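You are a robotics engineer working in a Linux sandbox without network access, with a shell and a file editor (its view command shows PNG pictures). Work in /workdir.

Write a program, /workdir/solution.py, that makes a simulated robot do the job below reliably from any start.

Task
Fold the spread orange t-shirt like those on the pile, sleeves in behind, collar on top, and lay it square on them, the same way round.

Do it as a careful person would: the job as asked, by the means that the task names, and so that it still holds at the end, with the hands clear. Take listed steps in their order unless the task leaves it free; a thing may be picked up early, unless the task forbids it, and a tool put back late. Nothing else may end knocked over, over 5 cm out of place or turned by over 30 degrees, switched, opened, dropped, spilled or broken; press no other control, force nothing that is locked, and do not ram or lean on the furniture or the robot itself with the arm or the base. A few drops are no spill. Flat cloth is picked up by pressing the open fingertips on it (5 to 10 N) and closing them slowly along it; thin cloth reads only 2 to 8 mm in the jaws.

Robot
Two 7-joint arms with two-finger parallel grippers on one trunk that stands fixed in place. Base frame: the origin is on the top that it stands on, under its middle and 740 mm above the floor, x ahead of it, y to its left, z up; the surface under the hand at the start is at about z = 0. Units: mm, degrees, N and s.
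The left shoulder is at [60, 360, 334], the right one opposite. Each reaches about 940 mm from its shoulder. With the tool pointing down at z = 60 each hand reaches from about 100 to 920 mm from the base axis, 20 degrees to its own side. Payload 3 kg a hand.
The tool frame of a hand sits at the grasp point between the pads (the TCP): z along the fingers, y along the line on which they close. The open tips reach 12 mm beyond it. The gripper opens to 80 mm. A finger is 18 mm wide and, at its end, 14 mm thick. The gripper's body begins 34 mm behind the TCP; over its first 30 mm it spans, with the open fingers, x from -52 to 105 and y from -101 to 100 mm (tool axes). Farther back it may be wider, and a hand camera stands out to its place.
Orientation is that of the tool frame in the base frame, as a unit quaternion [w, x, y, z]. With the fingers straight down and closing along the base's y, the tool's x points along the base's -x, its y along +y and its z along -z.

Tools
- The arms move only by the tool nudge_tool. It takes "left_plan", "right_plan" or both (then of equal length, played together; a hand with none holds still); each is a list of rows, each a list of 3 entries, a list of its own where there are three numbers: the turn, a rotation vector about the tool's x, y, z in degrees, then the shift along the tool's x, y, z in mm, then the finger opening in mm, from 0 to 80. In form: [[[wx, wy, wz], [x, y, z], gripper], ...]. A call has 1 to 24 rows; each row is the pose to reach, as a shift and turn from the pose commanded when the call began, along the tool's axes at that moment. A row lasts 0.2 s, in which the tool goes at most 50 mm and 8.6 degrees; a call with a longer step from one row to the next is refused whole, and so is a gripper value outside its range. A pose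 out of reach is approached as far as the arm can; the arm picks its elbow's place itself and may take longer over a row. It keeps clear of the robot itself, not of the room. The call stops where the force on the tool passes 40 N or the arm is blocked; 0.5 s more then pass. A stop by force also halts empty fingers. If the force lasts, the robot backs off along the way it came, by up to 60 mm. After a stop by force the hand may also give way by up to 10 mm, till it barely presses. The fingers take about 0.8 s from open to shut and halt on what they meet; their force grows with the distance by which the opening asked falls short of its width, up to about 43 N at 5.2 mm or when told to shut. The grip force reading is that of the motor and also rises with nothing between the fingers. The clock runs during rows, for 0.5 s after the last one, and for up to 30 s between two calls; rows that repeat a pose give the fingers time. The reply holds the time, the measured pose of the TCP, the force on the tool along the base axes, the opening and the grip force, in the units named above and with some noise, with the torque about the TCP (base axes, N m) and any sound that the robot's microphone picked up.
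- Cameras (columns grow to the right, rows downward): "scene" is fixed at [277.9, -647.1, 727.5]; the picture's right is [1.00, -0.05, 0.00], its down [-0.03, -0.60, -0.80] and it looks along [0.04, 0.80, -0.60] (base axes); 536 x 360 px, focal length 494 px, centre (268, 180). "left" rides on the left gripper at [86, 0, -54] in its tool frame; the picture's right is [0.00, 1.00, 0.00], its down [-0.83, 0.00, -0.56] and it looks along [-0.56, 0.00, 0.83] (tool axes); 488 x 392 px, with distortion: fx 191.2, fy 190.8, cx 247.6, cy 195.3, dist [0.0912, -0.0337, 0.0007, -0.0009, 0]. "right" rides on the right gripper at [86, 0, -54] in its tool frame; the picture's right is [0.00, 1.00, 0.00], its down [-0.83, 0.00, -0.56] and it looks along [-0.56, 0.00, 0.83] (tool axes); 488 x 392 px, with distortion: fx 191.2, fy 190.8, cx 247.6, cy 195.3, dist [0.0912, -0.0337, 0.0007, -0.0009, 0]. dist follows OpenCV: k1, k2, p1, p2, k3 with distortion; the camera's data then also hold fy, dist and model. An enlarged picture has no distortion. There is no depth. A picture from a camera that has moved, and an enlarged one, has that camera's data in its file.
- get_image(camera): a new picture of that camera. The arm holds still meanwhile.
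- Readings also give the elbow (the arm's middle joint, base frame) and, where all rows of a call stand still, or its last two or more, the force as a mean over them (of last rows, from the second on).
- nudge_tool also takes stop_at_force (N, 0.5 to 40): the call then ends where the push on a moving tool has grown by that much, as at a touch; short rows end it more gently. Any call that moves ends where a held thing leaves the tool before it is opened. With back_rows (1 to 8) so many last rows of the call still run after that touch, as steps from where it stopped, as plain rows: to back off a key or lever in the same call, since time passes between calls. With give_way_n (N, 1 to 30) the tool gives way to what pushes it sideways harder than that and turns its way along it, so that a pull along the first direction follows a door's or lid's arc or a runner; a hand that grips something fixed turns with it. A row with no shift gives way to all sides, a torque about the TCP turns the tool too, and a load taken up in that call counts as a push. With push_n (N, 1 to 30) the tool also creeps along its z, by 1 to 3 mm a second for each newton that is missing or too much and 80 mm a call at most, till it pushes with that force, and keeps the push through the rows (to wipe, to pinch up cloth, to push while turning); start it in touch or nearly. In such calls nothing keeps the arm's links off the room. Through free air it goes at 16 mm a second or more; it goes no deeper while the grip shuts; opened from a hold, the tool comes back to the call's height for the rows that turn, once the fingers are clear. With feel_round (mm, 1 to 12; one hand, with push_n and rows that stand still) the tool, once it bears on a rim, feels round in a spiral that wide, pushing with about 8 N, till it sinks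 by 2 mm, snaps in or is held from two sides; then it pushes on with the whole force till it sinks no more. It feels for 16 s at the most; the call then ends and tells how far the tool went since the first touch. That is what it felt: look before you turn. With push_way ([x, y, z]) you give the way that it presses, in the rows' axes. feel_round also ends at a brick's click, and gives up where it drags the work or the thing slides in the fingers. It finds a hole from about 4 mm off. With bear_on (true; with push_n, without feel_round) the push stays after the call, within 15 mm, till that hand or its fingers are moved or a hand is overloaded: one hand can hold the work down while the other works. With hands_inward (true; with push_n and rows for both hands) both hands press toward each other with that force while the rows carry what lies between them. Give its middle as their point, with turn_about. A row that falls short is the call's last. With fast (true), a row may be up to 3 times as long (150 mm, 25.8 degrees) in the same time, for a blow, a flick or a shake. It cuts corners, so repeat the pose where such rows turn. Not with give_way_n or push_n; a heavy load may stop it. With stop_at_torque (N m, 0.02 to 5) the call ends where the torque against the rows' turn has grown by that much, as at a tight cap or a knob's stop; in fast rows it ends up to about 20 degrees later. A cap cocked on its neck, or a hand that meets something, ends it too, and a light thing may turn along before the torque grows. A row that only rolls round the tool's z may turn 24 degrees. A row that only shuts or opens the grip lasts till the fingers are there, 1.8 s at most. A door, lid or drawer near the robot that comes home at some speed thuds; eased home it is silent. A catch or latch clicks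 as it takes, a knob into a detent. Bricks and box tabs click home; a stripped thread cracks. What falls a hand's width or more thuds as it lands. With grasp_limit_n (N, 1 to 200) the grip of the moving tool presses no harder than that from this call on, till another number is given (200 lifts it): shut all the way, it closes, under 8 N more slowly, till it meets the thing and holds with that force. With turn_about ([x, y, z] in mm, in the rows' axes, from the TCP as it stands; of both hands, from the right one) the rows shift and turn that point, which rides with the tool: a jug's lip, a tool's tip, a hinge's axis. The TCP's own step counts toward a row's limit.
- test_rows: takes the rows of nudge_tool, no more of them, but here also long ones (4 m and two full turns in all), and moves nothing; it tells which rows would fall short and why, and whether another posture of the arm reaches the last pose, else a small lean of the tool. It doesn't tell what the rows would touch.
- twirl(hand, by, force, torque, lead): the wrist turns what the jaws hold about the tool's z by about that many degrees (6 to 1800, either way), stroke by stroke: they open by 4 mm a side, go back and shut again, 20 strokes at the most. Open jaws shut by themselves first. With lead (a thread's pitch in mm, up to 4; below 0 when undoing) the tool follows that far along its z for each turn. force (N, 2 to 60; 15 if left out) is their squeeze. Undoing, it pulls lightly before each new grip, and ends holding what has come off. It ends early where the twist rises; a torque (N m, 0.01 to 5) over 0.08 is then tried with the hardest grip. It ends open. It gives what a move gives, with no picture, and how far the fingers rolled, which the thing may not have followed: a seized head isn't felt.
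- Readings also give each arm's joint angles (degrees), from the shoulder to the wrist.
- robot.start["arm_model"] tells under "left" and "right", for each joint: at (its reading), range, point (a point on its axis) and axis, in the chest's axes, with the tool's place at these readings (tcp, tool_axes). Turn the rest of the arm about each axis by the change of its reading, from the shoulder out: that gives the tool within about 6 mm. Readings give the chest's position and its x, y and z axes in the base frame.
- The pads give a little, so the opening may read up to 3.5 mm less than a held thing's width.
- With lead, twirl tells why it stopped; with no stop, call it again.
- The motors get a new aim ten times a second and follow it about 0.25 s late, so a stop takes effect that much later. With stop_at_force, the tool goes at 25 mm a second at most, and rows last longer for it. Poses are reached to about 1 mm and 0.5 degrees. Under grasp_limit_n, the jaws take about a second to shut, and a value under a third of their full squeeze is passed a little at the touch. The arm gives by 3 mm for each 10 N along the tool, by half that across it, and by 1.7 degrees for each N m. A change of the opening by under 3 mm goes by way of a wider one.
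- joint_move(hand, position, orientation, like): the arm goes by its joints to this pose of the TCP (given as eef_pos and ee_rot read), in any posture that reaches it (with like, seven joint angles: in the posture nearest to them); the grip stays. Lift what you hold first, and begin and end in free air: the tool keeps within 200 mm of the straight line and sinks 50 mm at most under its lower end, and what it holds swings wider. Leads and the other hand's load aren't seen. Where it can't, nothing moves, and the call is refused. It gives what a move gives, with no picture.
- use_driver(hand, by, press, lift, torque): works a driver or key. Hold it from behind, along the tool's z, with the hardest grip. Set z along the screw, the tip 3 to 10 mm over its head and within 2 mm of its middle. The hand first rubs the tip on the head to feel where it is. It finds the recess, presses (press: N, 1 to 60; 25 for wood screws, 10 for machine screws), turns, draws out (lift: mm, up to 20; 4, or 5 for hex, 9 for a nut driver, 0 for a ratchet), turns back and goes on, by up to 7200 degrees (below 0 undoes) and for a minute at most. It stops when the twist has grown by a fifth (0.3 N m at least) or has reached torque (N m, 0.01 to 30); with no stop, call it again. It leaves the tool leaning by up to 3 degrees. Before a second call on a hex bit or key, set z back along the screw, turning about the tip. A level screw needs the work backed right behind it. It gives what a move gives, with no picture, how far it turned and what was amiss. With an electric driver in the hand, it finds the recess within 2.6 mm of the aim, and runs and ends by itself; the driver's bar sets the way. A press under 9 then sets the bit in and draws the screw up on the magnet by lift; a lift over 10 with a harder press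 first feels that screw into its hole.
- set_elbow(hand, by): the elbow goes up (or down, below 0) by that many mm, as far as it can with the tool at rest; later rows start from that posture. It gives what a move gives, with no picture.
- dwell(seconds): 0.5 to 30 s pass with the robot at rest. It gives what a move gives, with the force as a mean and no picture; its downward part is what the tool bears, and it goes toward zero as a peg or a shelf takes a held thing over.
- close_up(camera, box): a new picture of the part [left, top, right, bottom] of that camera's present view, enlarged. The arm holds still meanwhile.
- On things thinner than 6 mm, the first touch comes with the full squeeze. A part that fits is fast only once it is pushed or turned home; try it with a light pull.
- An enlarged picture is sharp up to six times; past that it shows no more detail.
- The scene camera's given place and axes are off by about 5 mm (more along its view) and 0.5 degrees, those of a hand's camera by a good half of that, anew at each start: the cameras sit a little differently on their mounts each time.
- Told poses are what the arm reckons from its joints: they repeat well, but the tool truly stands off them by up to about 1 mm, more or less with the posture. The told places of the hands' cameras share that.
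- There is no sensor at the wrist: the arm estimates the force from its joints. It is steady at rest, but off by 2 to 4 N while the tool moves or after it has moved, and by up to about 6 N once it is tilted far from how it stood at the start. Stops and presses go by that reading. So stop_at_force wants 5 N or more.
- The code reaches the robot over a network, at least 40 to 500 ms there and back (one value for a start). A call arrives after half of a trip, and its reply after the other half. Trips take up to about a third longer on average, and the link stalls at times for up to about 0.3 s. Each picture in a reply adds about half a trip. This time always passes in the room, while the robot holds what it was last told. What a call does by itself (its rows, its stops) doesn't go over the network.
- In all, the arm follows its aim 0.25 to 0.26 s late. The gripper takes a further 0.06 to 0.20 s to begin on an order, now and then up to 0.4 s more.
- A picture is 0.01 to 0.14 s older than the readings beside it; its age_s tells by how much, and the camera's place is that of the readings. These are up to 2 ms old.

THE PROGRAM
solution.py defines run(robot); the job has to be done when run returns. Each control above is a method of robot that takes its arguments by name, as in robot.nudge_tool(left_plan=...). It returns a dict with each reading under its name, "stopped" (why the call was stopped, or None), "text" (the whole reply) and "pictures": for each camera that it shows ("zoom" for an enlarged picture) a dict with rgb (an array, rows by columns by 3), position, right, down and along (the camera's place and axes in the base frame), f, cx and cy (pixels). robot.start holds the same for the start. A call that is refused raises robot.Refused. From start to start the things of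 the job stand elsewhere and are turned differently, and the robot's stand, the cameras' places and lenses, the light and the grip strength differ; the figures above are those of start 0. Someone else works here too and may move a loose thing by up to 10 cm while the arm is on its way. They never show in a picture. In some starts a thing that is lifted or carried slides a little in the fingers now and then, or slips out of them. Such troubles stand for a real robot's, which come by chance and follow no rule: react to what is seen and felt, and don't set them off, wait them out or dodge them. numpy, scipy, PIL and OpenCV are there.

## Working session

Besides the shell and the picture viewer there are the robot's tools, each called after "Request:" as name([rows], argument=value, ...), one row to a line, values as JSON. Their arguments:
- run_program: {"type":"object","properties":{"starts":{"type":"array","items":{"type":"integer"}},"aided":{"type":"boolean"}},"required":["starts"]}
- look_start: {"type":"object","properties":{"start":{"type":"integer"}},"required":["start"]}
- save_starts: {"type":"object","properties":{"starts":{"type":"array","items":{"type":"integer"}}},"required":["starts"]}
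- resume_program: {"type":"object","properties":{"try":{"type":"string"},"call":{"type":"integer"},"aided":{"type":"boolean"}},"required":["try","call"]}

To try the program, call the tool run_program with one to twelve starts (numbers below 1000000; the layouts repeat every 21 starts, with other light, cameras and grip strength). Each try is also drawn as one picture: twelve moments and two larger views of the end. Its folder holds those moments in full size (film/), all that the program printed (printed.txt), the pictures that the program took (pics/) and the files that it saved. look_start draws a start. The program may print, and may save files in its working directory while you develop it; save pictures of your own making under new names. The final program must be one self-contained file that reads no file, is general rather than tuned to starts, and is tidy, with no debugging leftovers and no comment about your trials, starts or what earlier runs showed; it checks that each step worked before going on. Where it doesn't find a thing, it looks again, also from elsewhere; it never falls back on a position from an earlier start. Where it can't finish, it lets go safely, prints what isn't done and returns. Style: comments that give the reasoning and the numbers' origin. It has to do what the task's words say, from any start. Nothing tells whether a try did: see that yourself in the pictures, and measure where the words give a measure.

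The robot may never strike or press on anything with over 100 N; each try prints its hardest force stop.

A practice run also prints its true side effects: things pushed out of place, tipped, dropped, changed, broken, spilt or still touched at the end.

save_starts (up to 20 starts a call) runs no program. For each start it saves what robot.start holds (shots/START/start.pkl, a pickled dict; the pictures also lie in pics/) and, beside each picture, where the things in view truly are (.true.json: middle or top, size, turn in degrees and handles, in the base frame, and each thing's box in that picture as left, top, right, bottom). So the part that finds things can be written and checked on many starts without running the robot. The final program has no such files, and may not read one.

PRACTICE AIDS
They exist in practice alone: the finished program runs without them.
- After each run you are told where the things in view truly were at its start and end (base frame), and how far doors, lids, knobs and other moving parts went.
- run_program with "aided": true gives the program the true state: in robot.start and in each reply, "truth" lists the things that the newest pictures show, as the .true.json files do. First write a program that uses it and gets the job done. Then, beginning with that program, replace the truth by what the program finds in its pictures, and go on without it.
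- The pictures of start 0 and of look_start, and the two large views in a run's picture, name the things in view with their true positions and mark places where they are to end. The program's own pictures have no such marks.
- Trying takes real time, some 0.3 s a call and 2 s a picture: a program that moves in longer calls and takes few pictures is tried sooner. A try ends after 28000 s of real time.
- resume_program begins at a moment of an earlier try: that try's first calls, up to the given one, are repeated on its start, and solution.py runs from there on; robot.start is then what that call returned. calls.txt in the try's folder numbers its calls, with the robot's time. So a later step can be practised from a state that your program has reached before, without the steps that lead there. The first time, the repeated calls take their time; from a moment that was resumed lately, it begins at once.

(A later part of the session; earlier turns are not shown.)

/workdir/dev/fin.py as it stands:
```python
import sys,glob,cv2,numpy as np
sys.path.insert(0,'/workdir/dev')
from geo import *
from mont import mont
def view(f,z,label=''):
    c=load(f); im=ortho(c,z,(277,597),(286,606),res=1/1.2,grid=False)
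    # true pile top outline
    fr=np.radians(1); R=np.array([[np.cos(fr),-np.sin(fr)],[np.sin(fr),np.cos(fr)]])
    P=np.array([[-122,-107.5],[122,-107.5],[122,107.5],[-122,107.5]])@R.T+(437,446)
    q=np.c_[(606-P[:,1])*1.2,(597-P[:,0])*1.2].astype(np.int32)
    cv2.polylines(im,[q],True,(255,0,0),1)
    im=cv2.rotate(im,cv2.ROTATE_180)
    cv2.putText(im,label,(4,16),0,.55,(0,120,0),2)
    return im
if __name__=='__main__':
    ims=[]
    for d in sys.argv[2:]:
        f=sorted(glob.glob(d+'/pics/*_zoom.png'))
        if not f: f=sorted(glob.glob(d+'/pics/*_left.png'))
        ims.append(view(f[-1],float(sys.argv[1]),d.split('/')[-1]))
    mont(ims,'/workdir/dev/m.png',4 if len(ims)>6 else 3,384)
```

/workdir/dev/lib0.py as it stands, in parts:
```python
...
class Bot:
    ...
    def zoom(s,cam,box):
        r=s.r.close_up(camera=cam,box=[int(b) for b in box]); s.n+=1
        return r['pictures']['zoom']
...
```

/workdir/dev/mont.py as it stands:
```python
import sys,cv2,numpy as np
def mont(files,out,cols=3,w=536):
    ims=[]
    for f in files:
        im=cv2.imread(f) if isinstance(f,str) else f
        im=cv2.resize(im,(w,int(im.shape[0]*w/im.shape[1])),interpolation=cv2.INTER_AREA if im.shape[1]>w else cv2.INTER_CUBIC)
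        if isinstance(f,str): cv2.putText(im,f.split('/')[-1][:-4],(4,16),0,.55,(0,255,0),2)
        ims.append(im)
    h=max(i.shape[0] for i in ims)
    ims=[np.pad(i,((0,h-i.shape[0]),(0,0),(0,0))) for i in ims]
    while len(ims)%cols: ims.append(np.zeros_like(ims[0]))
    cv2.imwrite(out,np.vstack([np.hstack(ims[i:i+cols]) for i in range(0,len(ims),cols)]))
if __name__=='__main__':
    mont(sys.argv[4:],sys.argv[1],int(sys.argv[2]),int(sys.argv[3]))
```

Request:
run_program(starts=[327,328,329,330,331,332,333,334,335,336,337,338], aided=true)

```text
start 327: the program ran to its end; ended at 164 s after 93 calls; force stops 0; side effects: none; picture: runs/019_start327/film.png
truly, at the start (base frame, mm): spread orange t-shirt middle [354.0, 7.0, 2.0], its own corners (two of the hem, then the upper outer ends) [[77.0, 162.0, 2.0], [114.0, -201.0, 3.0], [508.0, -253.0, 3.0], [452.0, 293.0, 3.0]], the middle of its top edge [577.0, 30.0, 2.0], 100% lying open; folded orange t-shirt middle [437.0, 446.0, 31.0], turned 91.0 degrees
truly, at the end (base frame, mm): spread orange t-shirt middle [448.0, 455.0, 58.0], its own corners (two of the hem, then the upper outer ends) [[349.0, 402.0, 54.0], [338.0, 522.0, 48.0], [417.0, 441.0, 48.0], [396.0, 480.0, 55.0]], the middle of its top edge [338.0, 462.0, 43.0], 25% lying open; folded orange t-shirt middle [437.0, 446.0, 31.0], turned 91.0 degrees; folded orange t-shirt middle [440.0, 442.0, 10.0], turned 89.0 degrees
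VARIANT 12 {'GAP': 96, 'LEANS': (28, 28), 'TAPER': 3}
# final a -2.0 236.0 l -125.0 107.0 yaw -180.0 [201. 200. 205. 211. 218. 224. 228. 231. 230.] logo [79. -5.] pile's [67.  8.]

start 328: the program ran to its end; ended at 168 s after 90 calls; force stops 0; side effects: none; picture: runs/019_start328/film.png
truly, at the start (base frame, mm): spread orange t-shirt middle [327.0, 1.0, 2.0], its own corners (two of the hem, then the upper outer ends) [[39.0, 135.0, 2.0], [103.0, -224.0, 3.0], [499.0, -248.0, 3.0], [404.0, 293.0, 3.0]], the middle of its top edge [548.0, 39.0, 2.0], 100% lying open; folded orange t-shirt middle [437.0, 446.0, 31.0], turned 91.0 degrees; folded orange t-shirt middle [440.0, 442.0, 10.0], turned 89.0 degrees
truly, at the end (base frame, mm): spread orange t-shirt middle [449.0, 450.0, 59.0], its own corners (two of the hem, then the upper outer ends) [[358.0, 415.0, 43.0], [354.0, 484.0, 48.0], [426.0, 399.0, 50.0], [411.0, 470.0, 60.0]], the middle of its top edge [331.0, 443.0, 43.0], 24% lying open; folded orange t-shirt middle [437.0, 446.0, 31.0], turned 91.0 degrees; folded orange t-shirt middle [440.0, 442.0, 10.0], turned 89.0 degrees
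VARIANT 13 {'GAP': 96, 'LEANS': (28, 28), 'TAPER': 7}
# final a 0.0 239.0 l -105.0 103.0 yaw -179.0 [194. 191. 193. 197. 200. 202. 205. 206. 205.] logo [82. -5.] pile's [68.  8.]

start 329: the program ran to its end; ended at 175 s after 95 calls; force stops 0; side effects: none; picture: runs/019_start329/film.png
truly, at the start (base frame, mm): spread orange t-shirt middle [308.0, -31.0, 2.0], its own corners (two of the hem, then the upper outer ends) [[52.0, 156.0, 2.0], [45.0, -208.0, 3.0], [429.0, -308.0, 3.0], [440.0, 241.0, 3.0]], the middle of its top edge [532.0, -35.0, 2.0], 100% lying open
truly, at the end (base frame, mm): spread orange t-shirt middle [447.0, 454.0, 58.0], its own corners (two of the hem, then the upper outer ends) [[346.0, 401.0, 46.0], [347.0, 485.0, 45.0], [392.0, 422.0, 57.0], [402.0, 479.0, 70.0]], the middle of its top edge [340.0, 456.0, 46.0], 25% lying open; folded orange t-shirt middle [438.0, 446.0, 31.0], turned 91.0 degrees; folded orange t-shirt middle [441.0, 442.0, 10.0], turned 89.0 degrees
VARIANT 14 {'GAP': 108, 'LEANS': (24, 24), 'TAPER': 3}
# final a -1.0 230.0 l -121.0 103.0 yaw -182.2 [204. 200. 200. 206. 211. 213. 220. 222. 222.] logo [76. -7.] pile's [66.  8.]

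start 330: the program ran to its end; ended at 179 s after 92 calls; force stops 0; side effects: none; picture: runs/019_start330/film.png
truly, at the start (base frame, mm): spread orange t-shirt middle [304.0, -60.0, 2.0], its own corners (two of the hem, then the upper outer ends) [[38.0, 113.0, 2.0], [51.0, -251.0, 3.0], [441.0, -329.0, 3.0], [421.0, 219.0, 3.0]], the middle of its top edge [528.0, -51.0, 2.0], 100% lying open; folded orange t-shirt middle [437.0, 446.0, 31.0], turned 91.0 degrees; folded orange t-shirt middle [440.0, 442.0, 10.0], turned 89.0 degrees
truly, at the end (base frame, mm): spread orange t-shirt middle [448.0, 446.0, 60.0], its own corners (two of the hem, then the upper outer ends) [[364.0, 413.0, 46.0], [339.0, 490.0, 48.0], [417.0, 416.0, 51.0], [391.0, 458.0, 51.0]], the middle of its top edge [337.0, 448.0, 43.0], 24% lying open; folded orange t-shirt middle [437.0, 446.0, 31.0], turned 91.0 degrees; folded orange t-shirt middle [440.0, 442.0, 10.0], turned 89.0 degrees
VARIANT 15 {'GAP': 108, 'LEANS': (24, 24), 'TAPER': 7}
# final a 0.0 232.0 l -104.0 114.0 yaw -175.4 [180. 187. 187. 190. 200. 209. 215. 217. 215.] logo [77. -3.] pile's [66.  7.]

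start 331: the program ran to its end; ended at 164 s after 93 calls; force stops 0; side effects: none; picture: runs/019_start331/film.png
truly, at the start (base frame, mm): spread orange t-shirt middle [375.0, -5.0, 2.0], its own corners (two of the hem, then the upper outer ends) [[94.0, 142.0, 2.0], [141.0, -219.0, 3.0], [536.0, -260.0, 3.0], [465.0, 284.0, 3.0]], the middle of its top edge [597.0, 24.0, 2.0], 100% lying open; folded orange t-shirt middle [437.0, 446.0, 31.0], turned 91.0 degrees; folded orange t-shirt middle [440.0, 442.0, 10.0], turned 89.0 degrees
truly, at the end (base frame, mm): spread orange t-shirt middle [458.0, 449.0, 57.0], its own corners (two of the hem, then the upper outer ends) [[351.0, 411.0, 44.0], [359.0, 479.0, 50.0], [419.0, 426.0, 52.0], [411.0, 480.0, 64.0]], the middle of its top edge [344.0, 448.0, 43.0], 26% lying open; folded orange t-shirt middle [438.0, 446.0, 31.0], turned 91.0 degrees; folded orange t-shirt middle [441.0, 442.0, 10.0], turned 89.0 degrees
VARIANT 16 {'GAP': 120, 'LEANS': (20, 24), 'TAPER': 5}
# final a -12.0 228.0 l -110.0 107.0 yaw -180.2 [202. 204. 202. 208. 212. 214. 217. 215. 213.] logo [67. -1.] pile's [67.  8.]

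start 332: the program ran to its end; ended at 187 s after 88 calls; force stops 0; side effects: none; picture: runs/019_start332/film.png
truly, at the start (base frame, mm): spread orange t-shirt middle [340.0, -64.0, 2.0], its own corners (two of the hem, then the upper outer ends) [[94.0, 137.0, 2.0], [68.0, -227.0, 3.0], [447.0, -346.0, 3.0], [486.0, 201.0, 3.0]], the middle of its top edge [563.0, -80.0, 2.0], 100% lying open
truly, at the end (base frame, mm): spread orange t-shirt middle [448.0, 450.0, 57.0], its own corners (two of the hem, then the upper outer ends) [[342.0, 399.0, 45.0], [354.0, 492.0, 48.0], [416.0, 419.0, 47.0], [402.0, 489.0, 58.0]], the middle of its top edge [327.0, 447.0, 43.0], 26% lying open; folded orange t-shirt middle [438.0, 446.0, 31.0], turned 91.0 degrees; folded orange t-shirt middle [440.0, 443.0, 10.0], turned 89.0 degrees
VARIANT 17 {'GAP': 120, 'LEANS': (20, 24), 'TAPER': 8}
# final a -4.0 240.0 l -113.0 111.0 yaw -179.2 [201. 199. 199. 204. 212. 217. 220. 224. 222.] logo [82. -2.] pile's [67.  8.]

start 333: the program ran to its end; ended at 180 s after 89 calls; force stops 0; side effects: none; picture: runs/019_start333/film.png
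truly, at the start (base frame, mm): spread orange t-shirt middle [361.0, -11.0, 2.0], its own corners (two of the hem, then the upper outer ends) [[88.0, 150.0, 2.0], [116.0, -213.0, 3.0], [509.0, -275.0, 3.0], [466.0, 272.0, 2.0]], the middle of its top edge [584.0, 6.0, 2.0], 100% lying open; folded orange t-shirt middle [437.0, 446.0, 31.0], turned 91.0 degrees; folded orange t-shirt middle [440.0, 442.0, 10.0], turned 89.0 degrees
truly, at the end (base frame, mm): spread orange t-shirt middle [447.0, 453.0, 59.0], its own corners (two of the hem, then the upper outer ends) [[361.0, 414.0, 44.0], [346.0, 492.0, 46.0], [397.0, 416.0, 59.0], [413.0, 489.0, 70.0]], the middle of its top edge [357.0, 450.0, 43.0], 23% lying open; folded orange t-shirt middle [437.0, 446.0, 31.0], turned 91.0 degrees; folded orange t-shirt middle [440.0, 442.0, 10.0], turned 89.0 degrees
VARIANT 18 {'GAP': 108, 'LEANS': (24, 24), 'TAPER': 5, 'EXTRA': 5}
# final a 1.0 229.0 l -113.0 99.0 yaw -183.5 [189. 185. 186. 194. 203. 207. 210. 212. 211.] logo [75. -3.] pile's [67.  8.]

start 334: the program ran to its end; ended at 636 s after 298 calls; force stops 0; side effects: none; picture: runs/019_start334/film.png
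truly, at the start (base frame, mm): spread orange t-shirt middle [320.0, -53.0, 2.0], its own corners (two of the hem, then the upper outer ends) [[87.0, 162.0, 2.0], [38.0, -200.0, 3.0], [409.0, -342.0, 2.0], [482.0, 202.0, 2.0]], the middle of its top edge [542.0, -83.0, 2.0], 100% lying open; folded orange t-shirt middle [437.0, 446.0, 31.0], turned 91.0 degrees; folded orange t-shirt middle [440.0, 442.0, 10.0], turned 89.0 degrees
truly, at the end (base frame, mm): spread orange t-shirt middle [320.0, -53.0, 2.0], its own corners (two of the hem, then the upper outer ends) [[87.0, 162.0, 2.0], [38.0, -200.0, 3.0], [409.0, -342.0, 2.0], [482.0, 202.0, 2.0]], the middle of its top edge [542.0, -83.0, 2.0], 100% lying open; folded orange t-shirt middle [437.0, 446.0, 31.0], turned 91.0 degrees; folded orange t-shirt middle [440.0, 442.0, 10.0], turned 89.0 degrees; grey drum roller middle [255.0, 786.0, 30.0], turned 90.0 degrees
VARIANT 19 {'GAP': 120, 'LEANS': (20, 24), 'TAPER': 5, 'EXTRA': 6}
Setback: the fingers do not bear on the cloth.
Setback: the fingers do not bear on the cloth.
Setback: the fingers do not bear on the cloth.
Setback: the fingers do not bear on the cloth.
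Setback: the fingers do not bear on the cloth.
Setback: the fingers do not bear on the cloth.
Setback: the fingers do not bear on the cloth.
Setback: the fingers do not bear on the cloth.
Setback: the fingers do not bear on the cloth.
Setback: the fingers do not bear on the cloth.
Setback: the fingers do not bear on the cloth.
Setback: the fingers do not bear on the cloth.
Setback: the fingers do not bear on the cloth.
Setback: the fingers do not bear on the cloth.
Not done: the shirt is not folded.

start 335: the program ran to its end; ended at 561 s after 298 calls; force stops 0; side effects: none; picture: runs/019_start335/film.png
truly, at the start (base frame, mm): spread orange t-shirt middle [309.0, -82.0, 2.0], its own corners (two of the hem, then the upper outer ends) [[78.0, 136.0, 2.0], [26.0, -225.0, 3.0], [395.0, -372.0, 2.0], [474.0, 171.0, 3.0]], the middle of its top edge [531.0, -115.0, 2.0], 100% lying open; folded orange t-shirt middle [437.0, 446.0, 31.0], turned 91.0 degrees; folded orange t-shirt middle [440.0, 442.0, 10.0], turned 89.0 degrees
truly, at the end (base frame, mm): spread orange t-shirt middle [309.0, -82.0, 2.0], its own corners (two of the hem, then the upper outer ends) [[78.0, 136.0, 2.0], [26.0, -225.0, 3.0], [395.0, -372.0, 2.0], [474.0, 171.0, 3.0]], the middle of its top edge [531.0, -115.0, 2.0], 100% lying open; folded orange t-shirt middle [437.0, 446.0, 31.0], turned 91.0 degrees; folded orange t-shirt middle [440.0, 442.0, 10.0], turned 89.0 degrees; grey drum roller middle [255.0, 786.0, 30.0], turned 90.0 degrees
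VARIANT 20 {'GAP': 108, 'LEANS': (24, 24), 'TAPER': 7}
Setback: the fingers do not bear on the cloth.
Setback: the fingers do not bear on the cloth.
Setback: the fingers do not bear on the cloth.
Setback: the fingers do not bear on the cloth.
Setback: the fingers do not bear on the cloth.
Setback: the fingers do not bear on the cloth.
Setback: the fingers do not bear on the cloth.
Setback: the fingers do not bear on the cloth.
Setback: the fingers do not bear on the cloth.
Setback: the fingers do not bear on the cloth.
Setback: the fingers do not bear on the cloth.
Setback: the fingers do not bear on the cloth.
Setback: the fingers do not bear on the cloth.
Setback: the fingers do not bear on the cloth.
Not done: the shirt is not folded.

start 336: the program ran to its end; ended at 190 s after 100 calls; force stops 0; side effects: none; picture: runs/019_start336/film.png
truly, at the start (base frame, mm): spread orange t-shirt middle [355.0, -4.0, 2.0], its own corners (two of the hem, then the upper outer ends) [[80.0, 153.0, 2.0], [113.0, -210.0, 3.0], [507.0, -266.0, 3.0], [456.0, 281.0, 3.0]], the middle of its top edge [578.0, 17.0, 2.0], 100% lying open; folded orange t-shirt middle [437.0, 446.0, 31.0], turned 91.0 degrees; folded orange t-shirt middle [440.0, 442.0, 10.0], turned 89.0 degrees
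truly, at the end (base frame, mm): spread orange t-shirt middle [448.0, 451.0, 58.0], its own corners (two of the hem, then the upper outer ends) [[346.0, 392.0, 46.0], [347.0, 482.0, 45.0], [417.0, 420.0, 50.0], [403.0, 491.0, 57.0]], the middle of its top edge [333.0, 457.0, 43.0], 25% lying open; folded orange t-shirt middle [438.0, 446.0, 31.0], turned 91.0 degrees; folded orange t-shirt middle [440.0, 442.0, 10.0], turned 89.0 degrees
VARIANT 0 {'GAP': 120, 'LEANS': (20, 24), 'TAPER': 8}
Setback: the shirt seems to have been moved.
# final a 1.0 234.0 l -116.0 105.0 yaw -180.3 [190. 189. 200. 204. 206. 213. 219. 219. 216.] logo [81. -6.] pile's [66.  8.]

start 337: the program ran to its end; ended at 175 s after 85 calls; force stops 0; side effects: none; picture: runs/019_start337/film.png
truly, at the start (base frame, mm): spread orange t-shirt middle [309.0, -90.0, 2.0], its own corners (two of the hem, then the upper outer ends) [[81.0, 130.0, 2.0], [24.0, -230.0, 3.0], [391.0, -381.0, 3.0], [477.0, 161.0, 3.0]], the middle of its top edge [530.0, -125.0, 2.0], 100% lying open; folded orange t-shirt middle [437.0, 446.0, 31.0], turned 91.0 degrees; folded orange t-shirt middle [440.0, 442.0, 10.0], turned 89.0 degrees
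truly, at the end (base frame, mm): spread orange t-shirt middle [454.0, 448.0, 58.0], its own corners (two of the hem, then the upper outer ends) [[366.0, 418.0, 43.0], [353.0, 482.0, 46.0], [428.0, 427.0, 46.0], [409.0, 495.0, 64.0]], the middle of its top edge [338.0, 449.0, 43.0], 25% lying open; folded orange t-shirt middle [437.0, 446.0, 31.0], turned 91.0 degrees; folded orange t-shirt middle [440.0, 442.0, 10.0], turned 89.0 degrees
VARIANT 1 {'GAP': 134, 'LEANS': (17, 24), 'TAPER': 7, 'EXTRA': 8}
# final a -6.0 231.0 l -105.0 105.0 yaw -179.7 [199. 190. 189. 194. 198. 203. 208. 209. 205.] logo [72.  1.] pile's [70.  9.]

start 338: the program ran to its end; ended at 172 s after 91 calls; force stops 0; side effects: none; picture: runs/019_start338/film.png
truly, at the start (base frame, mm): spread orange t-shirt middle [322.0, -18.0, 2.0], its own corners (two of the hem, then the upper outer ends) [[46.0, 138.0, 2.0], [81.0, -225.0, 3.0], [475.0, -279.0, 3.0], [421.0, 267.0, 3.0]], the middle of its top edge [545.0, 4.0, 2.0], 100% lying open; folded orange t-shirt middle [437.0, 446.0, 31.0], turned 91.0 degrees
truly, at the end (base frame, mm): spread orange t-shirt middle [455.0, 449.0, 58.0], its own corners (two of the hem, then the upper outer ends) [[349.0, 389.0, 46.0], [353.0, 470.0, 48.0], [426.0, 420.0, 50.0], [410.0, 476.0, 64.0]], the middle of its top edge [344.0, 449.0, 43.0], 25% lying open; folded orange t-shirt middle [437.0, 446.0, 31.0], turned 91.0 degrees; folded orange t-shirt middle [440.0, 442.0, 10.0], turned 89.0 degrees
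VARIANT 2 {'GAP': 108, 'LEANS': (24, 24), 'TAPER': 5, 'SHIFT': 14, 'BITE': 80}
# final a -8.0 230.0 l -114.0 114.0 yaw -176.2 [203. 205. 204. 209. 214. 217. 222. 225. 224.] logo [66. -6.] pile's [67.  8.]
```

```bash
cd /workdir; sed -i "s/f=sorted(glob.glob(d+'\/pics\/\*_zoom.png'))/f=sorted(glob.glob(d+'\/pics\/*_zoom.png'))[:1]/" dev/fin.py; python3 dev/fin.py 55 runs/019_start{327,328,329,330,331,332,333,336,337,338}; python3 dev/mont.py dev/m2.png 3 520 $(for s in 327 328 329 330 331 332 333 336 337 338; do ls runs/019_start$s/pics/*zoom.png | tail -1; done); ls runs/019_start334; grep -m12 -E " P |rim" runs/019_start334/log.txt | cut -c1-120; grep -m6 -E " P |rim" runs/019_start335/log.txt | cut -c1-120; grep -h "# rim" runs/019*/log.txt
```

```text
calls.txt
film
film.png
log.txt
pics
printed.txt
solution.py
[16] rows=8 P t=36.0 real=44  | [438, 447, 89] F1.9 w80.0 g0.1 J[8, 6, -20, 158, 7, 16, -18] | [479, -260, 280] F-1.1 w8
[17] rows=8 P t=38.4 real=47  | [437, 446, 81] F2.1 w80.0 g0.1 J[8, 7, -19, 158, 10, 15, -20] | [479, -260, 280] F-0.7 w
[18] rows=8 P t=40.8 real=50  | [438, 447, 76] F3.6 w80.0 g0.0 J[7, 9, -18, 158, 11, 14, -21] | [479, -260, 280] F-1.0 w
[19] rows=8 P t=43.1 real=52  | [438, 447, 69] F3.0 w80.0 g0.1 J[6, 10, -16, 157, 13, 13, -22] | [479, -260, 280] F-0.9 
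[37] rows=8 P t=82.1 real=111  | [436, 448, 88] F2.6 w80.0 g0.0 J[17, 6, -28, 158, 10, 17, -20] | [480, -260, 280] F-0.6
[38] rows=8 P t=84.4 real=115  | [437, 448, 82] F2.5 w80.0 g0.0 J[16, 8, -26, 158, 12, 16, -22] | [480, -260, 280] F-0.8
[39] rows=8 P t=86.8 real=117  | [436, 448, 76] F3.7 w80.0 g0.1 J[15, 9, -25, 158, 14, 15, -24] | [480, -260, 280] F-1.2
[40] rows=8 P t=89.2 real=119  | [436, 447, 69] F3.3 w80.0 g0.1 J[14, 10, -23, 157, 17, 14, -25] | [480, -260, 280] F-0.
[58] rows=8 P t=127.4 real=164  | [436, 446, 87] F2.0 w80.0 g0.1 J[24, 7, -34, 158, 14, 16, -23] | [480, -260, 280] F-1.
[59] rows=8 P t=129.7 real=166  | [436, 446, 79] F1.3 w80.0 g0.1 J[23, 9, -32, 158, 18, 15, -26] | [480, -260, 280] F-0.
[60] rows=8 P t=132.1 real=169  | [437, 446, 69] F0.7 w80.0 g0.1 J[21, 11, -28, 157, 23, 14, -29] | [480, -260, 280] F-0
[61] rows=8 P t=134.5 real=171  | [436, 446, 61] F2.9 w80.0 g0.1 J[19, 13, -25, 156, 26, 13, -32] | [480, -260, 280] F0.
[16] rows=8 P t=31.0 real=41  | [436, 449, 82] F1.5 w79.9 g0.0 J[7, 7, -18, 158, 8, 16, -19] | [481, -260, 280] F0.0 w79
[17] rows=8 P t=33.3 real=44  | [436, 449, 73] F2.5 w79.9 g0.0 J[6, 9, -17, 158, 11, 14, -21] | [481, -260, 280] F-0.1 w
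[18] rows=8 P t=35.5 real=46  | [436, 449, 66] F2.2 w79.9 g0.1 J[6, 11, -16, 157, 13, 13, -22] | [481, -260, 280] F0.0 w
[19] rows=8 P t=37.7 real=48  | [436, 448, 58] F1.1 w79.9 g0.1 J[4, 12, -14, 157, 15, 12, -24] | [481, -260, 280] F-0.2 
[37] rows=8 P t=71.4 real=93  | [437, 446, 84] F2.2 w79.9 g0.1 J[15, 7, -25, 158, 12, 16, -22] | [480, -260, 281] F0.4 w
[38] rows=8 P t=73.5 real=96  | [437, 446, 77] F2.2 w79.9 g0.1 J[14, 9, -23, 158, 15, 15, -24] | [480, -260, 281] F0.4 w
# rim 32.5 top 37.2
# rim 34.2 top 37.3
# rim 30.7 top 36.6
# rim 30.7 top 37.7
# rim 30.4 top 37.7
# rim 26.6 top 37.4
# rim 29.9 top 37.0
# rim 35.8 top 37.5
# rim 27.1 top 39.2
# rim 23.8 top 38.2
```

View /workdir/dev/m.png

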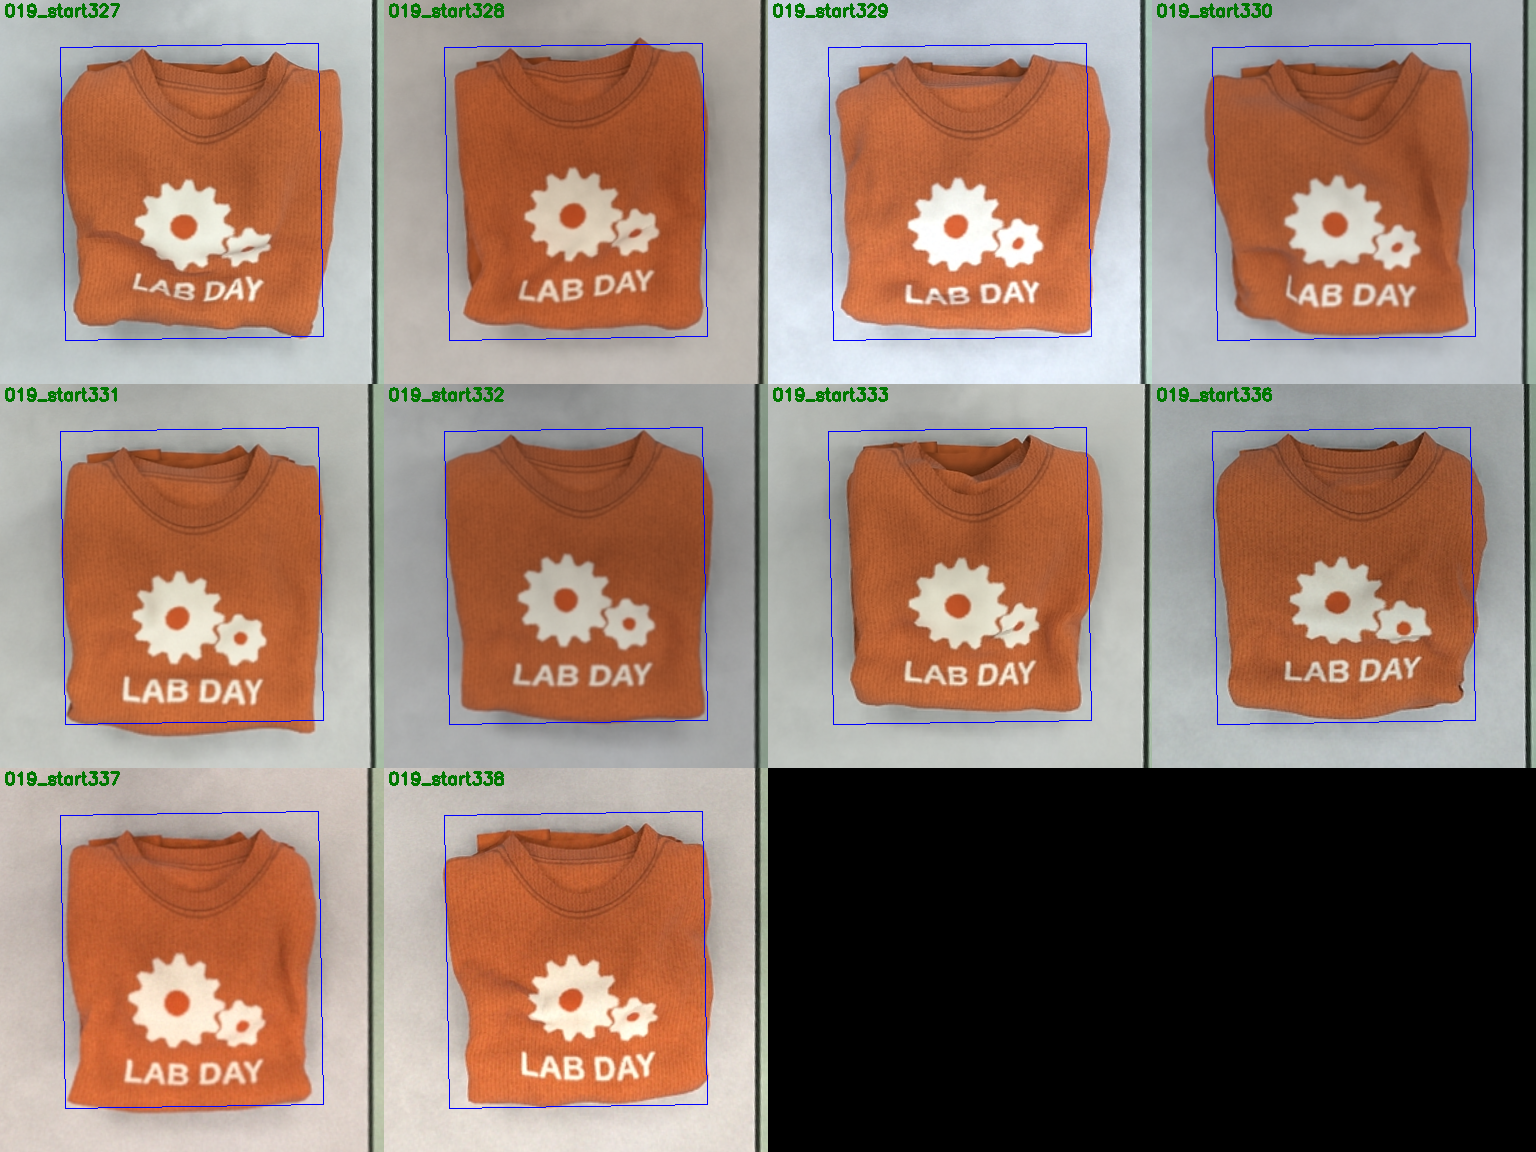

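View /workdir/dev/m2.png

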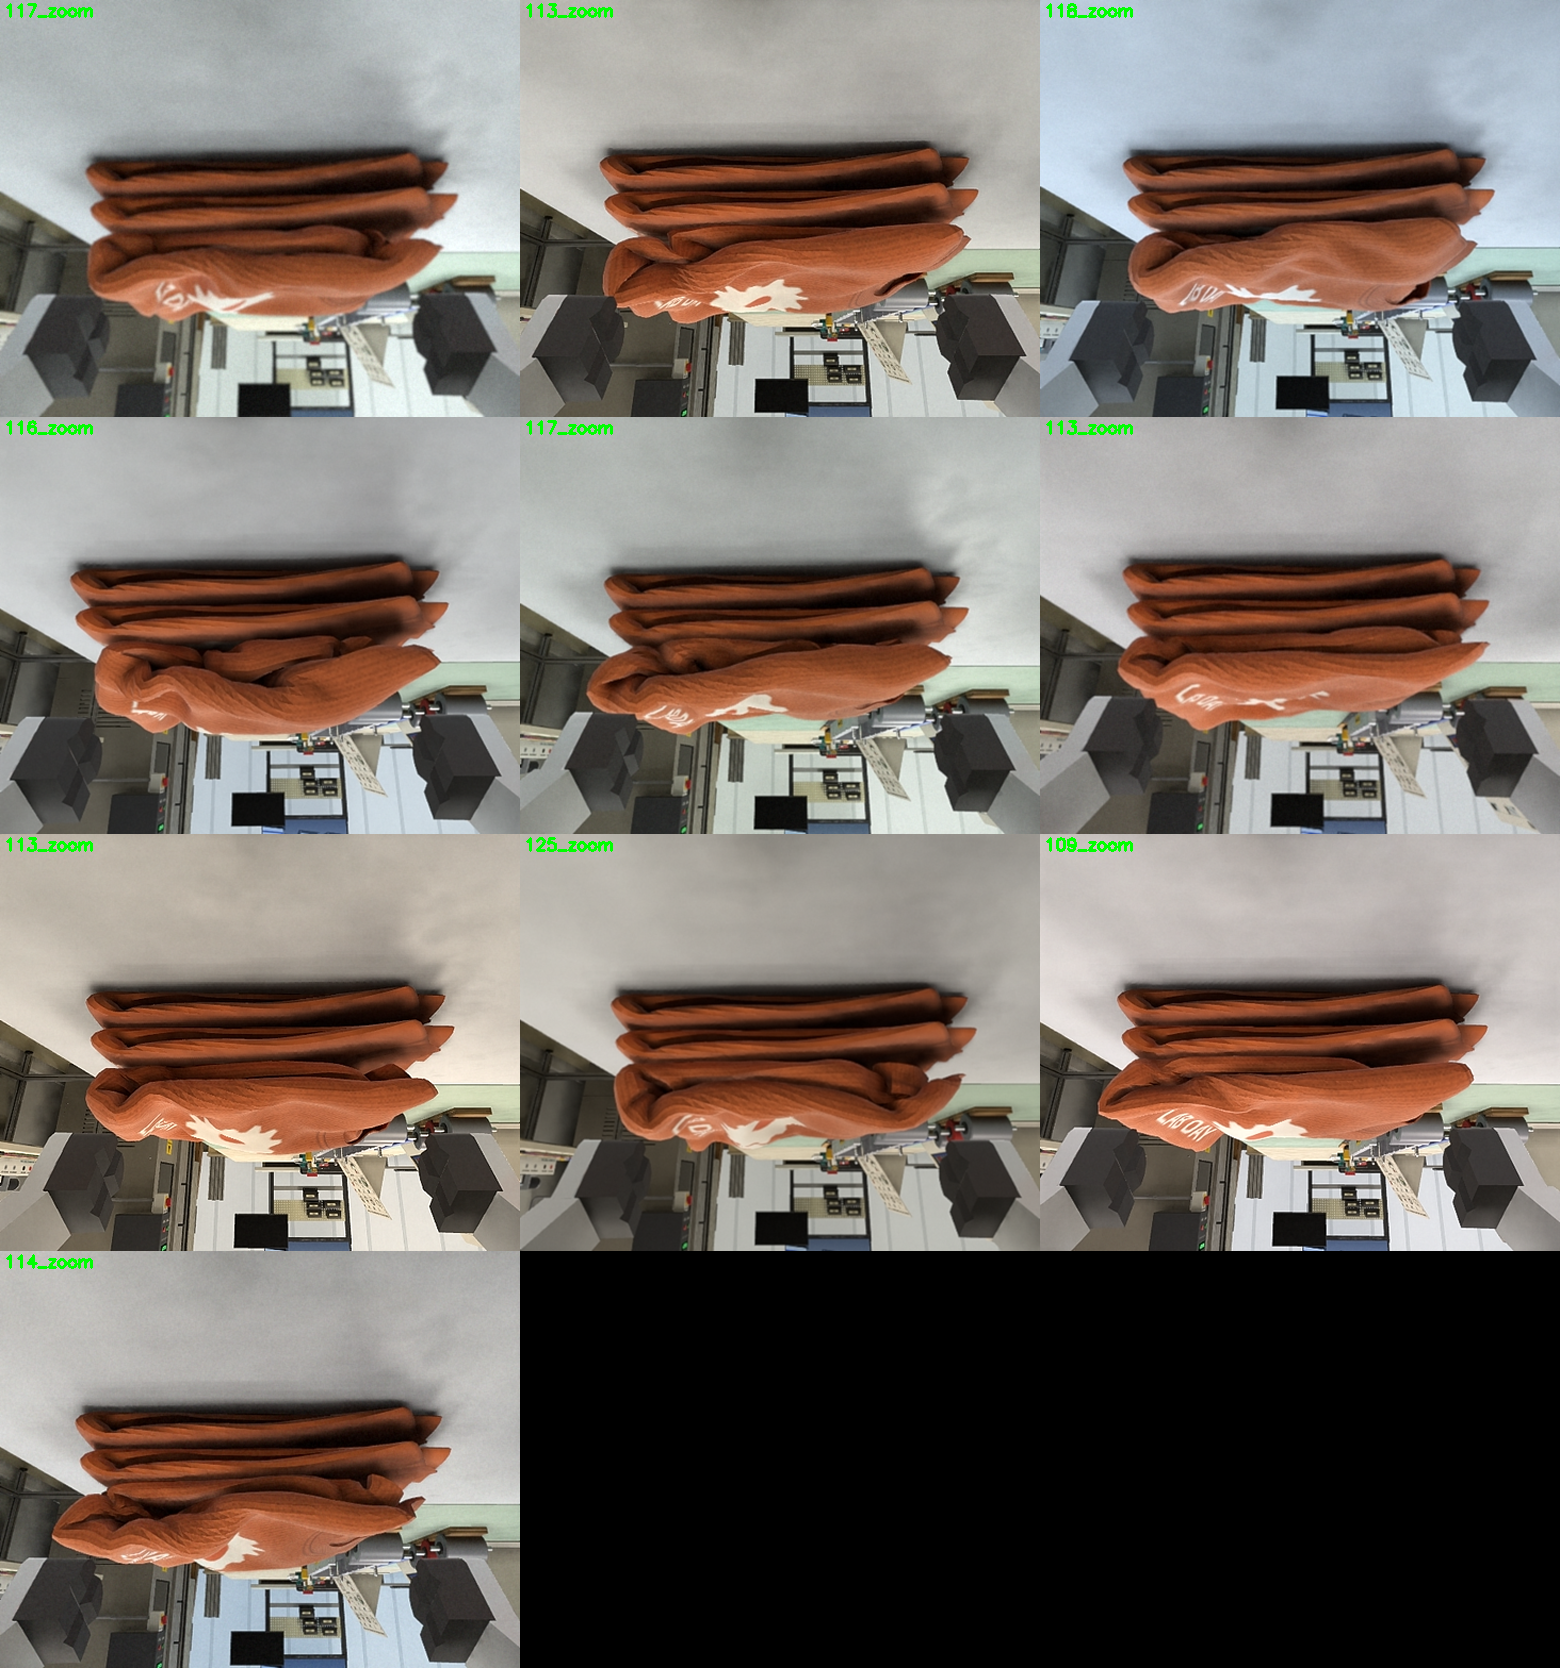

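```bash
cd /workdir; python3 - <<'E'
import glob,cv2,sys
sys.path.insert(0,'dev')
from mont import mont
ims=[]
for s in (331,332,337,328):
    f=sorted(glob.glob(f'runs/019_start{s}/pics/*zoom.png'))[-1]
    im=cv2.imread(f); h,w=im.shape[:2]; im=cv2.rotate(im[int(.33*h):int(.82*h),int(.05*w):int(.92*w)],cv2.ROTATE_180); im=(255*(im/255.)**.7).astype('uint8'); ims.append(im)
mont(ims,'dev/m.png',2,760)
E
for s in 327 328 329 330 331 332 333 336 337 338; do echo $s $(grep truth runs/019_start$s/log.txt | tail -1 | cut -c1-60 | sed 's/\.0//g') $(grep -h "# lean" runs/019_start$s/log.txt) $(grep -h "# shirt False False" runs/019_start$s/log.txt | tail -1 | cut -d'[' -f3) $(grep "rows=1 P" runs/019_start$s/log.txt | tail -1 | grep -o " w[0-9.]*"); done; tail -22 runs/019_start331/log.txt | cut -c1-210
```

```text
327 [93] truth right [448, 455, 58] 86 [[349, 402, # lean 46 202. 203. 204. 204. 205. 203. 204. 209. 211.] logo w8.0 w7.3
328 [90] truth right [449, 450, 59] 90 [[358, 415, # lean 43 201. 200. 197. 196. 196. 194. 194. 197. 196.] logo w7.0 w7.5
329 [95] truth right [447, 454, 58] 88 [[346, 401, # lean 42 199. 199. 200. 200. 200. 199. 200. 206. 206.] logo w7.8 w8.1
330 [92] truth right [448, 446, 60] 93 [[364, 413, # lean 42 201. 199. 198. 198. 196. 194. 195. 199. 199.] logo w7.5 w7.0
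331 [93] truth right [458, 449, 57] 85 [[351, 411, # lean 36 205. 203. 201. 199. 199. 199. 198. 202. 200.] logo w7.4 w8.3
332 [88] truth right [448, 450, 57] 86 [[342, 399, # lean 36 202. 199. 200. 201. 200. 198. 198. 199. 194.] logo w7.1 w8.3
333 [89] truth right [447, 453, 59] 89 [[361, 414, # lean 41 200. 200. 199. 198. 197. 196. 197. 201. 199.] logo w7.4 w7.0
336 [100] truth right [448, 451, 58] 84 [[346, 392 # lean 36 198. 201. 199. 199. 199. 197. 196. 198. 196.] logo w8.7 w7.0
337 [85] truth right [454, 448, 58] 85 [[366, 418, # lean 32 202. 200. 199. 198. 198. 197. 198. 200. 199.] logo w7.1 w6.9
338 [91] truth right [455, 449, 58] 84 [[349, 389, # lean 39 213. 211. 207. 206. 204. 203. 205. 209. 209.] logo w7.3 w9.1
# drift [14.  2.]
[72] rows=3  t=132.5 real=745  | [363, -24, 22] F0.7 w75.5 g0.0 J[-62, -50, 132, 135, 76, 15, 9] | [482, -22, 22] F0.2 w76.0 g0.2 J[17, 40, 19, 111, 1, 51, -148]
[73] rows=3 P t=133.7 real=758  | [363, -24, 20] F2.0 w75.5 g0.1 J[-63, -50, 133, 134, 76, 15, 8] | [482, -22, 19] F5.2 w76.0 g0.0 J[17, 40, 19, 111, 0, 50, -148]
[74] rows=3 P t=134.8 real=772  | [364, -24, 19] F4.0 w75.5 g0.0 J[-63, -50, 133, 134, 76, 15, 8] | [482, -22, 19] F7.5 w76.0 g0.1 J[17, 40, 19, 111, 0, 50, -147]
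[75] rows=3 P t=136.0 real=785  | [364, -24, 19] F5.7 w75.5 g0.1 J[-63, -50, 133, 134, 76, 15, 8] | [482, -22, 19] F5.8 w76.0 g0.0 J[17, 40, 19, 111, 0, 50, -147]
[76] rows=1 P t=139.3 real=843  | [365, -24, 19] F6.2 w7.4 g25.1 J[-63, -50, 133, 134, 77, 15, 8] | [481, -21, 19] F7.2 w8.3 g25.2 J[16, 41, 19, 111, 0, 50, -148]
[77] rows=12  t=142.4 real=898  | [364, -24, 304] F-1.6 w7.4 g25.3 J[-22, -47, 73, 139, 40, 50, 26] | [480, -21, 304] F-1.9 w8.3 g25.7 J[10, 13, 26, 105, 8, 83, -146]
[78] rows=20  t=147.0 real=981  | [324, 506, 306] F2.6 w7.2 g24.4 J[-23, -37, -15, 156, 8, 72, -126] | [329, 387, 306] F1.1 w8.2 g24.3 J[56, 36, 17, 79, -1, 44, -23]
[79]   truth left [327.0, 445.0, 211.0] 327.0 [[347.0, 413.0, 72.0], [343.0, 470.0, 75.0], [340.0, 419.0, 173.0], [320.0, 479.0, 177.0]] [312.0, 444.0, 104.0]
# pile drift [-4. -4.]
# lean 36
[85] rows=19  t=151.9 real=1089  | [522, 508, 70] F4.0 w7.2 g24.8 J[-10, 22, -10, 133, 37, 39, -142] | [523, 387, 70] F3.0 w8.2 g24.6 J[47, 80, 23, 40, 4, 33, -48]
[86] rows=1  t=153.1 real=1113  | [522, 508, 69] F2.6 w49.4 g0.1 J[-11, 22, -10, 133, 37, 39, -142] | [524, 387, 69] F2.2 w49.8 g0.0 J[47, 80, 23, 40, 4, 34, -48]
[87] rows=2  t=154.2 real=1128  | [526, 508, 139] F0.9 w49.6 g0.1 J[-10, 13, -12, 133, 31, 46, -135] | [528, 390, 139] F-1.1 w49.9 g0.0 J[46, 73, 23, 44, 4, 37, -46]
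[88] rows=16  t=158.4 real=1136  | [504, 448, 342] F2.1 w79.5 g0.1 J[-5, -6, -5, 121, -4, 82, -8] | [480, -261, 278] F1.0 w79.8 g0.1 J[33, -17, -19, 145, -7, 51, 19]
[89]   truth left [458.0, 449.0, 57.0] 85.0 [[351.0, 411.0, 44.0], [359.0, 479.0, 50.0], [419.0, 426.0, 52.0], [411.0, 480.0, 64.0]] [344.0, 448.0, 43.0]
# final a -12.0 228.0 l -110.0 107.0 yaw -180.2 [202. 204. 202. 208. 212. 214. 217. 215. 213.] logo [67. -1.] pile's [67.  8.]
The shirt lies folded on the pile.
[90]   truth left [458.0, 449.0, 57.0] 85.0 [[351.0, 411.0, 44.0], [359.0, 479.0, 50.0], [419.0, 426.0, 52.0], [411.0, 480.0, 64.0]] [344.0, 448.0, 43.0]
[91] rows=1  t=159.4 real=1139  | [504, 448, 342] F2.2 w79.5 g0.1 J[-5, -6, -5, 121, -4, 82, -8] | [480, -260, 278] F1.1 w79.8 g0.0 J[33, -17, -19, 145, -7, 51, 19]
[92] rows=17  t=163.4 real=1143  | [504, 448, 342] F1.6 w79.5 g0.0 J[-5, -6, -5, 121, -3, 82, -9] | [436, 235, 114] F0.4 w79.8 g0.1 J[46, 38, 14, 107, 47, 13, -79]
[93]   truth right [458.0, 449.0, 57.0] 85.0 [[351.0, 411.0, 44.0], [359.0, 479.0, 50.0], [419.0, 426.0, 52.0], [411.0, 480.0, 64.0]] [344.0, 448.0, 43.0]
```

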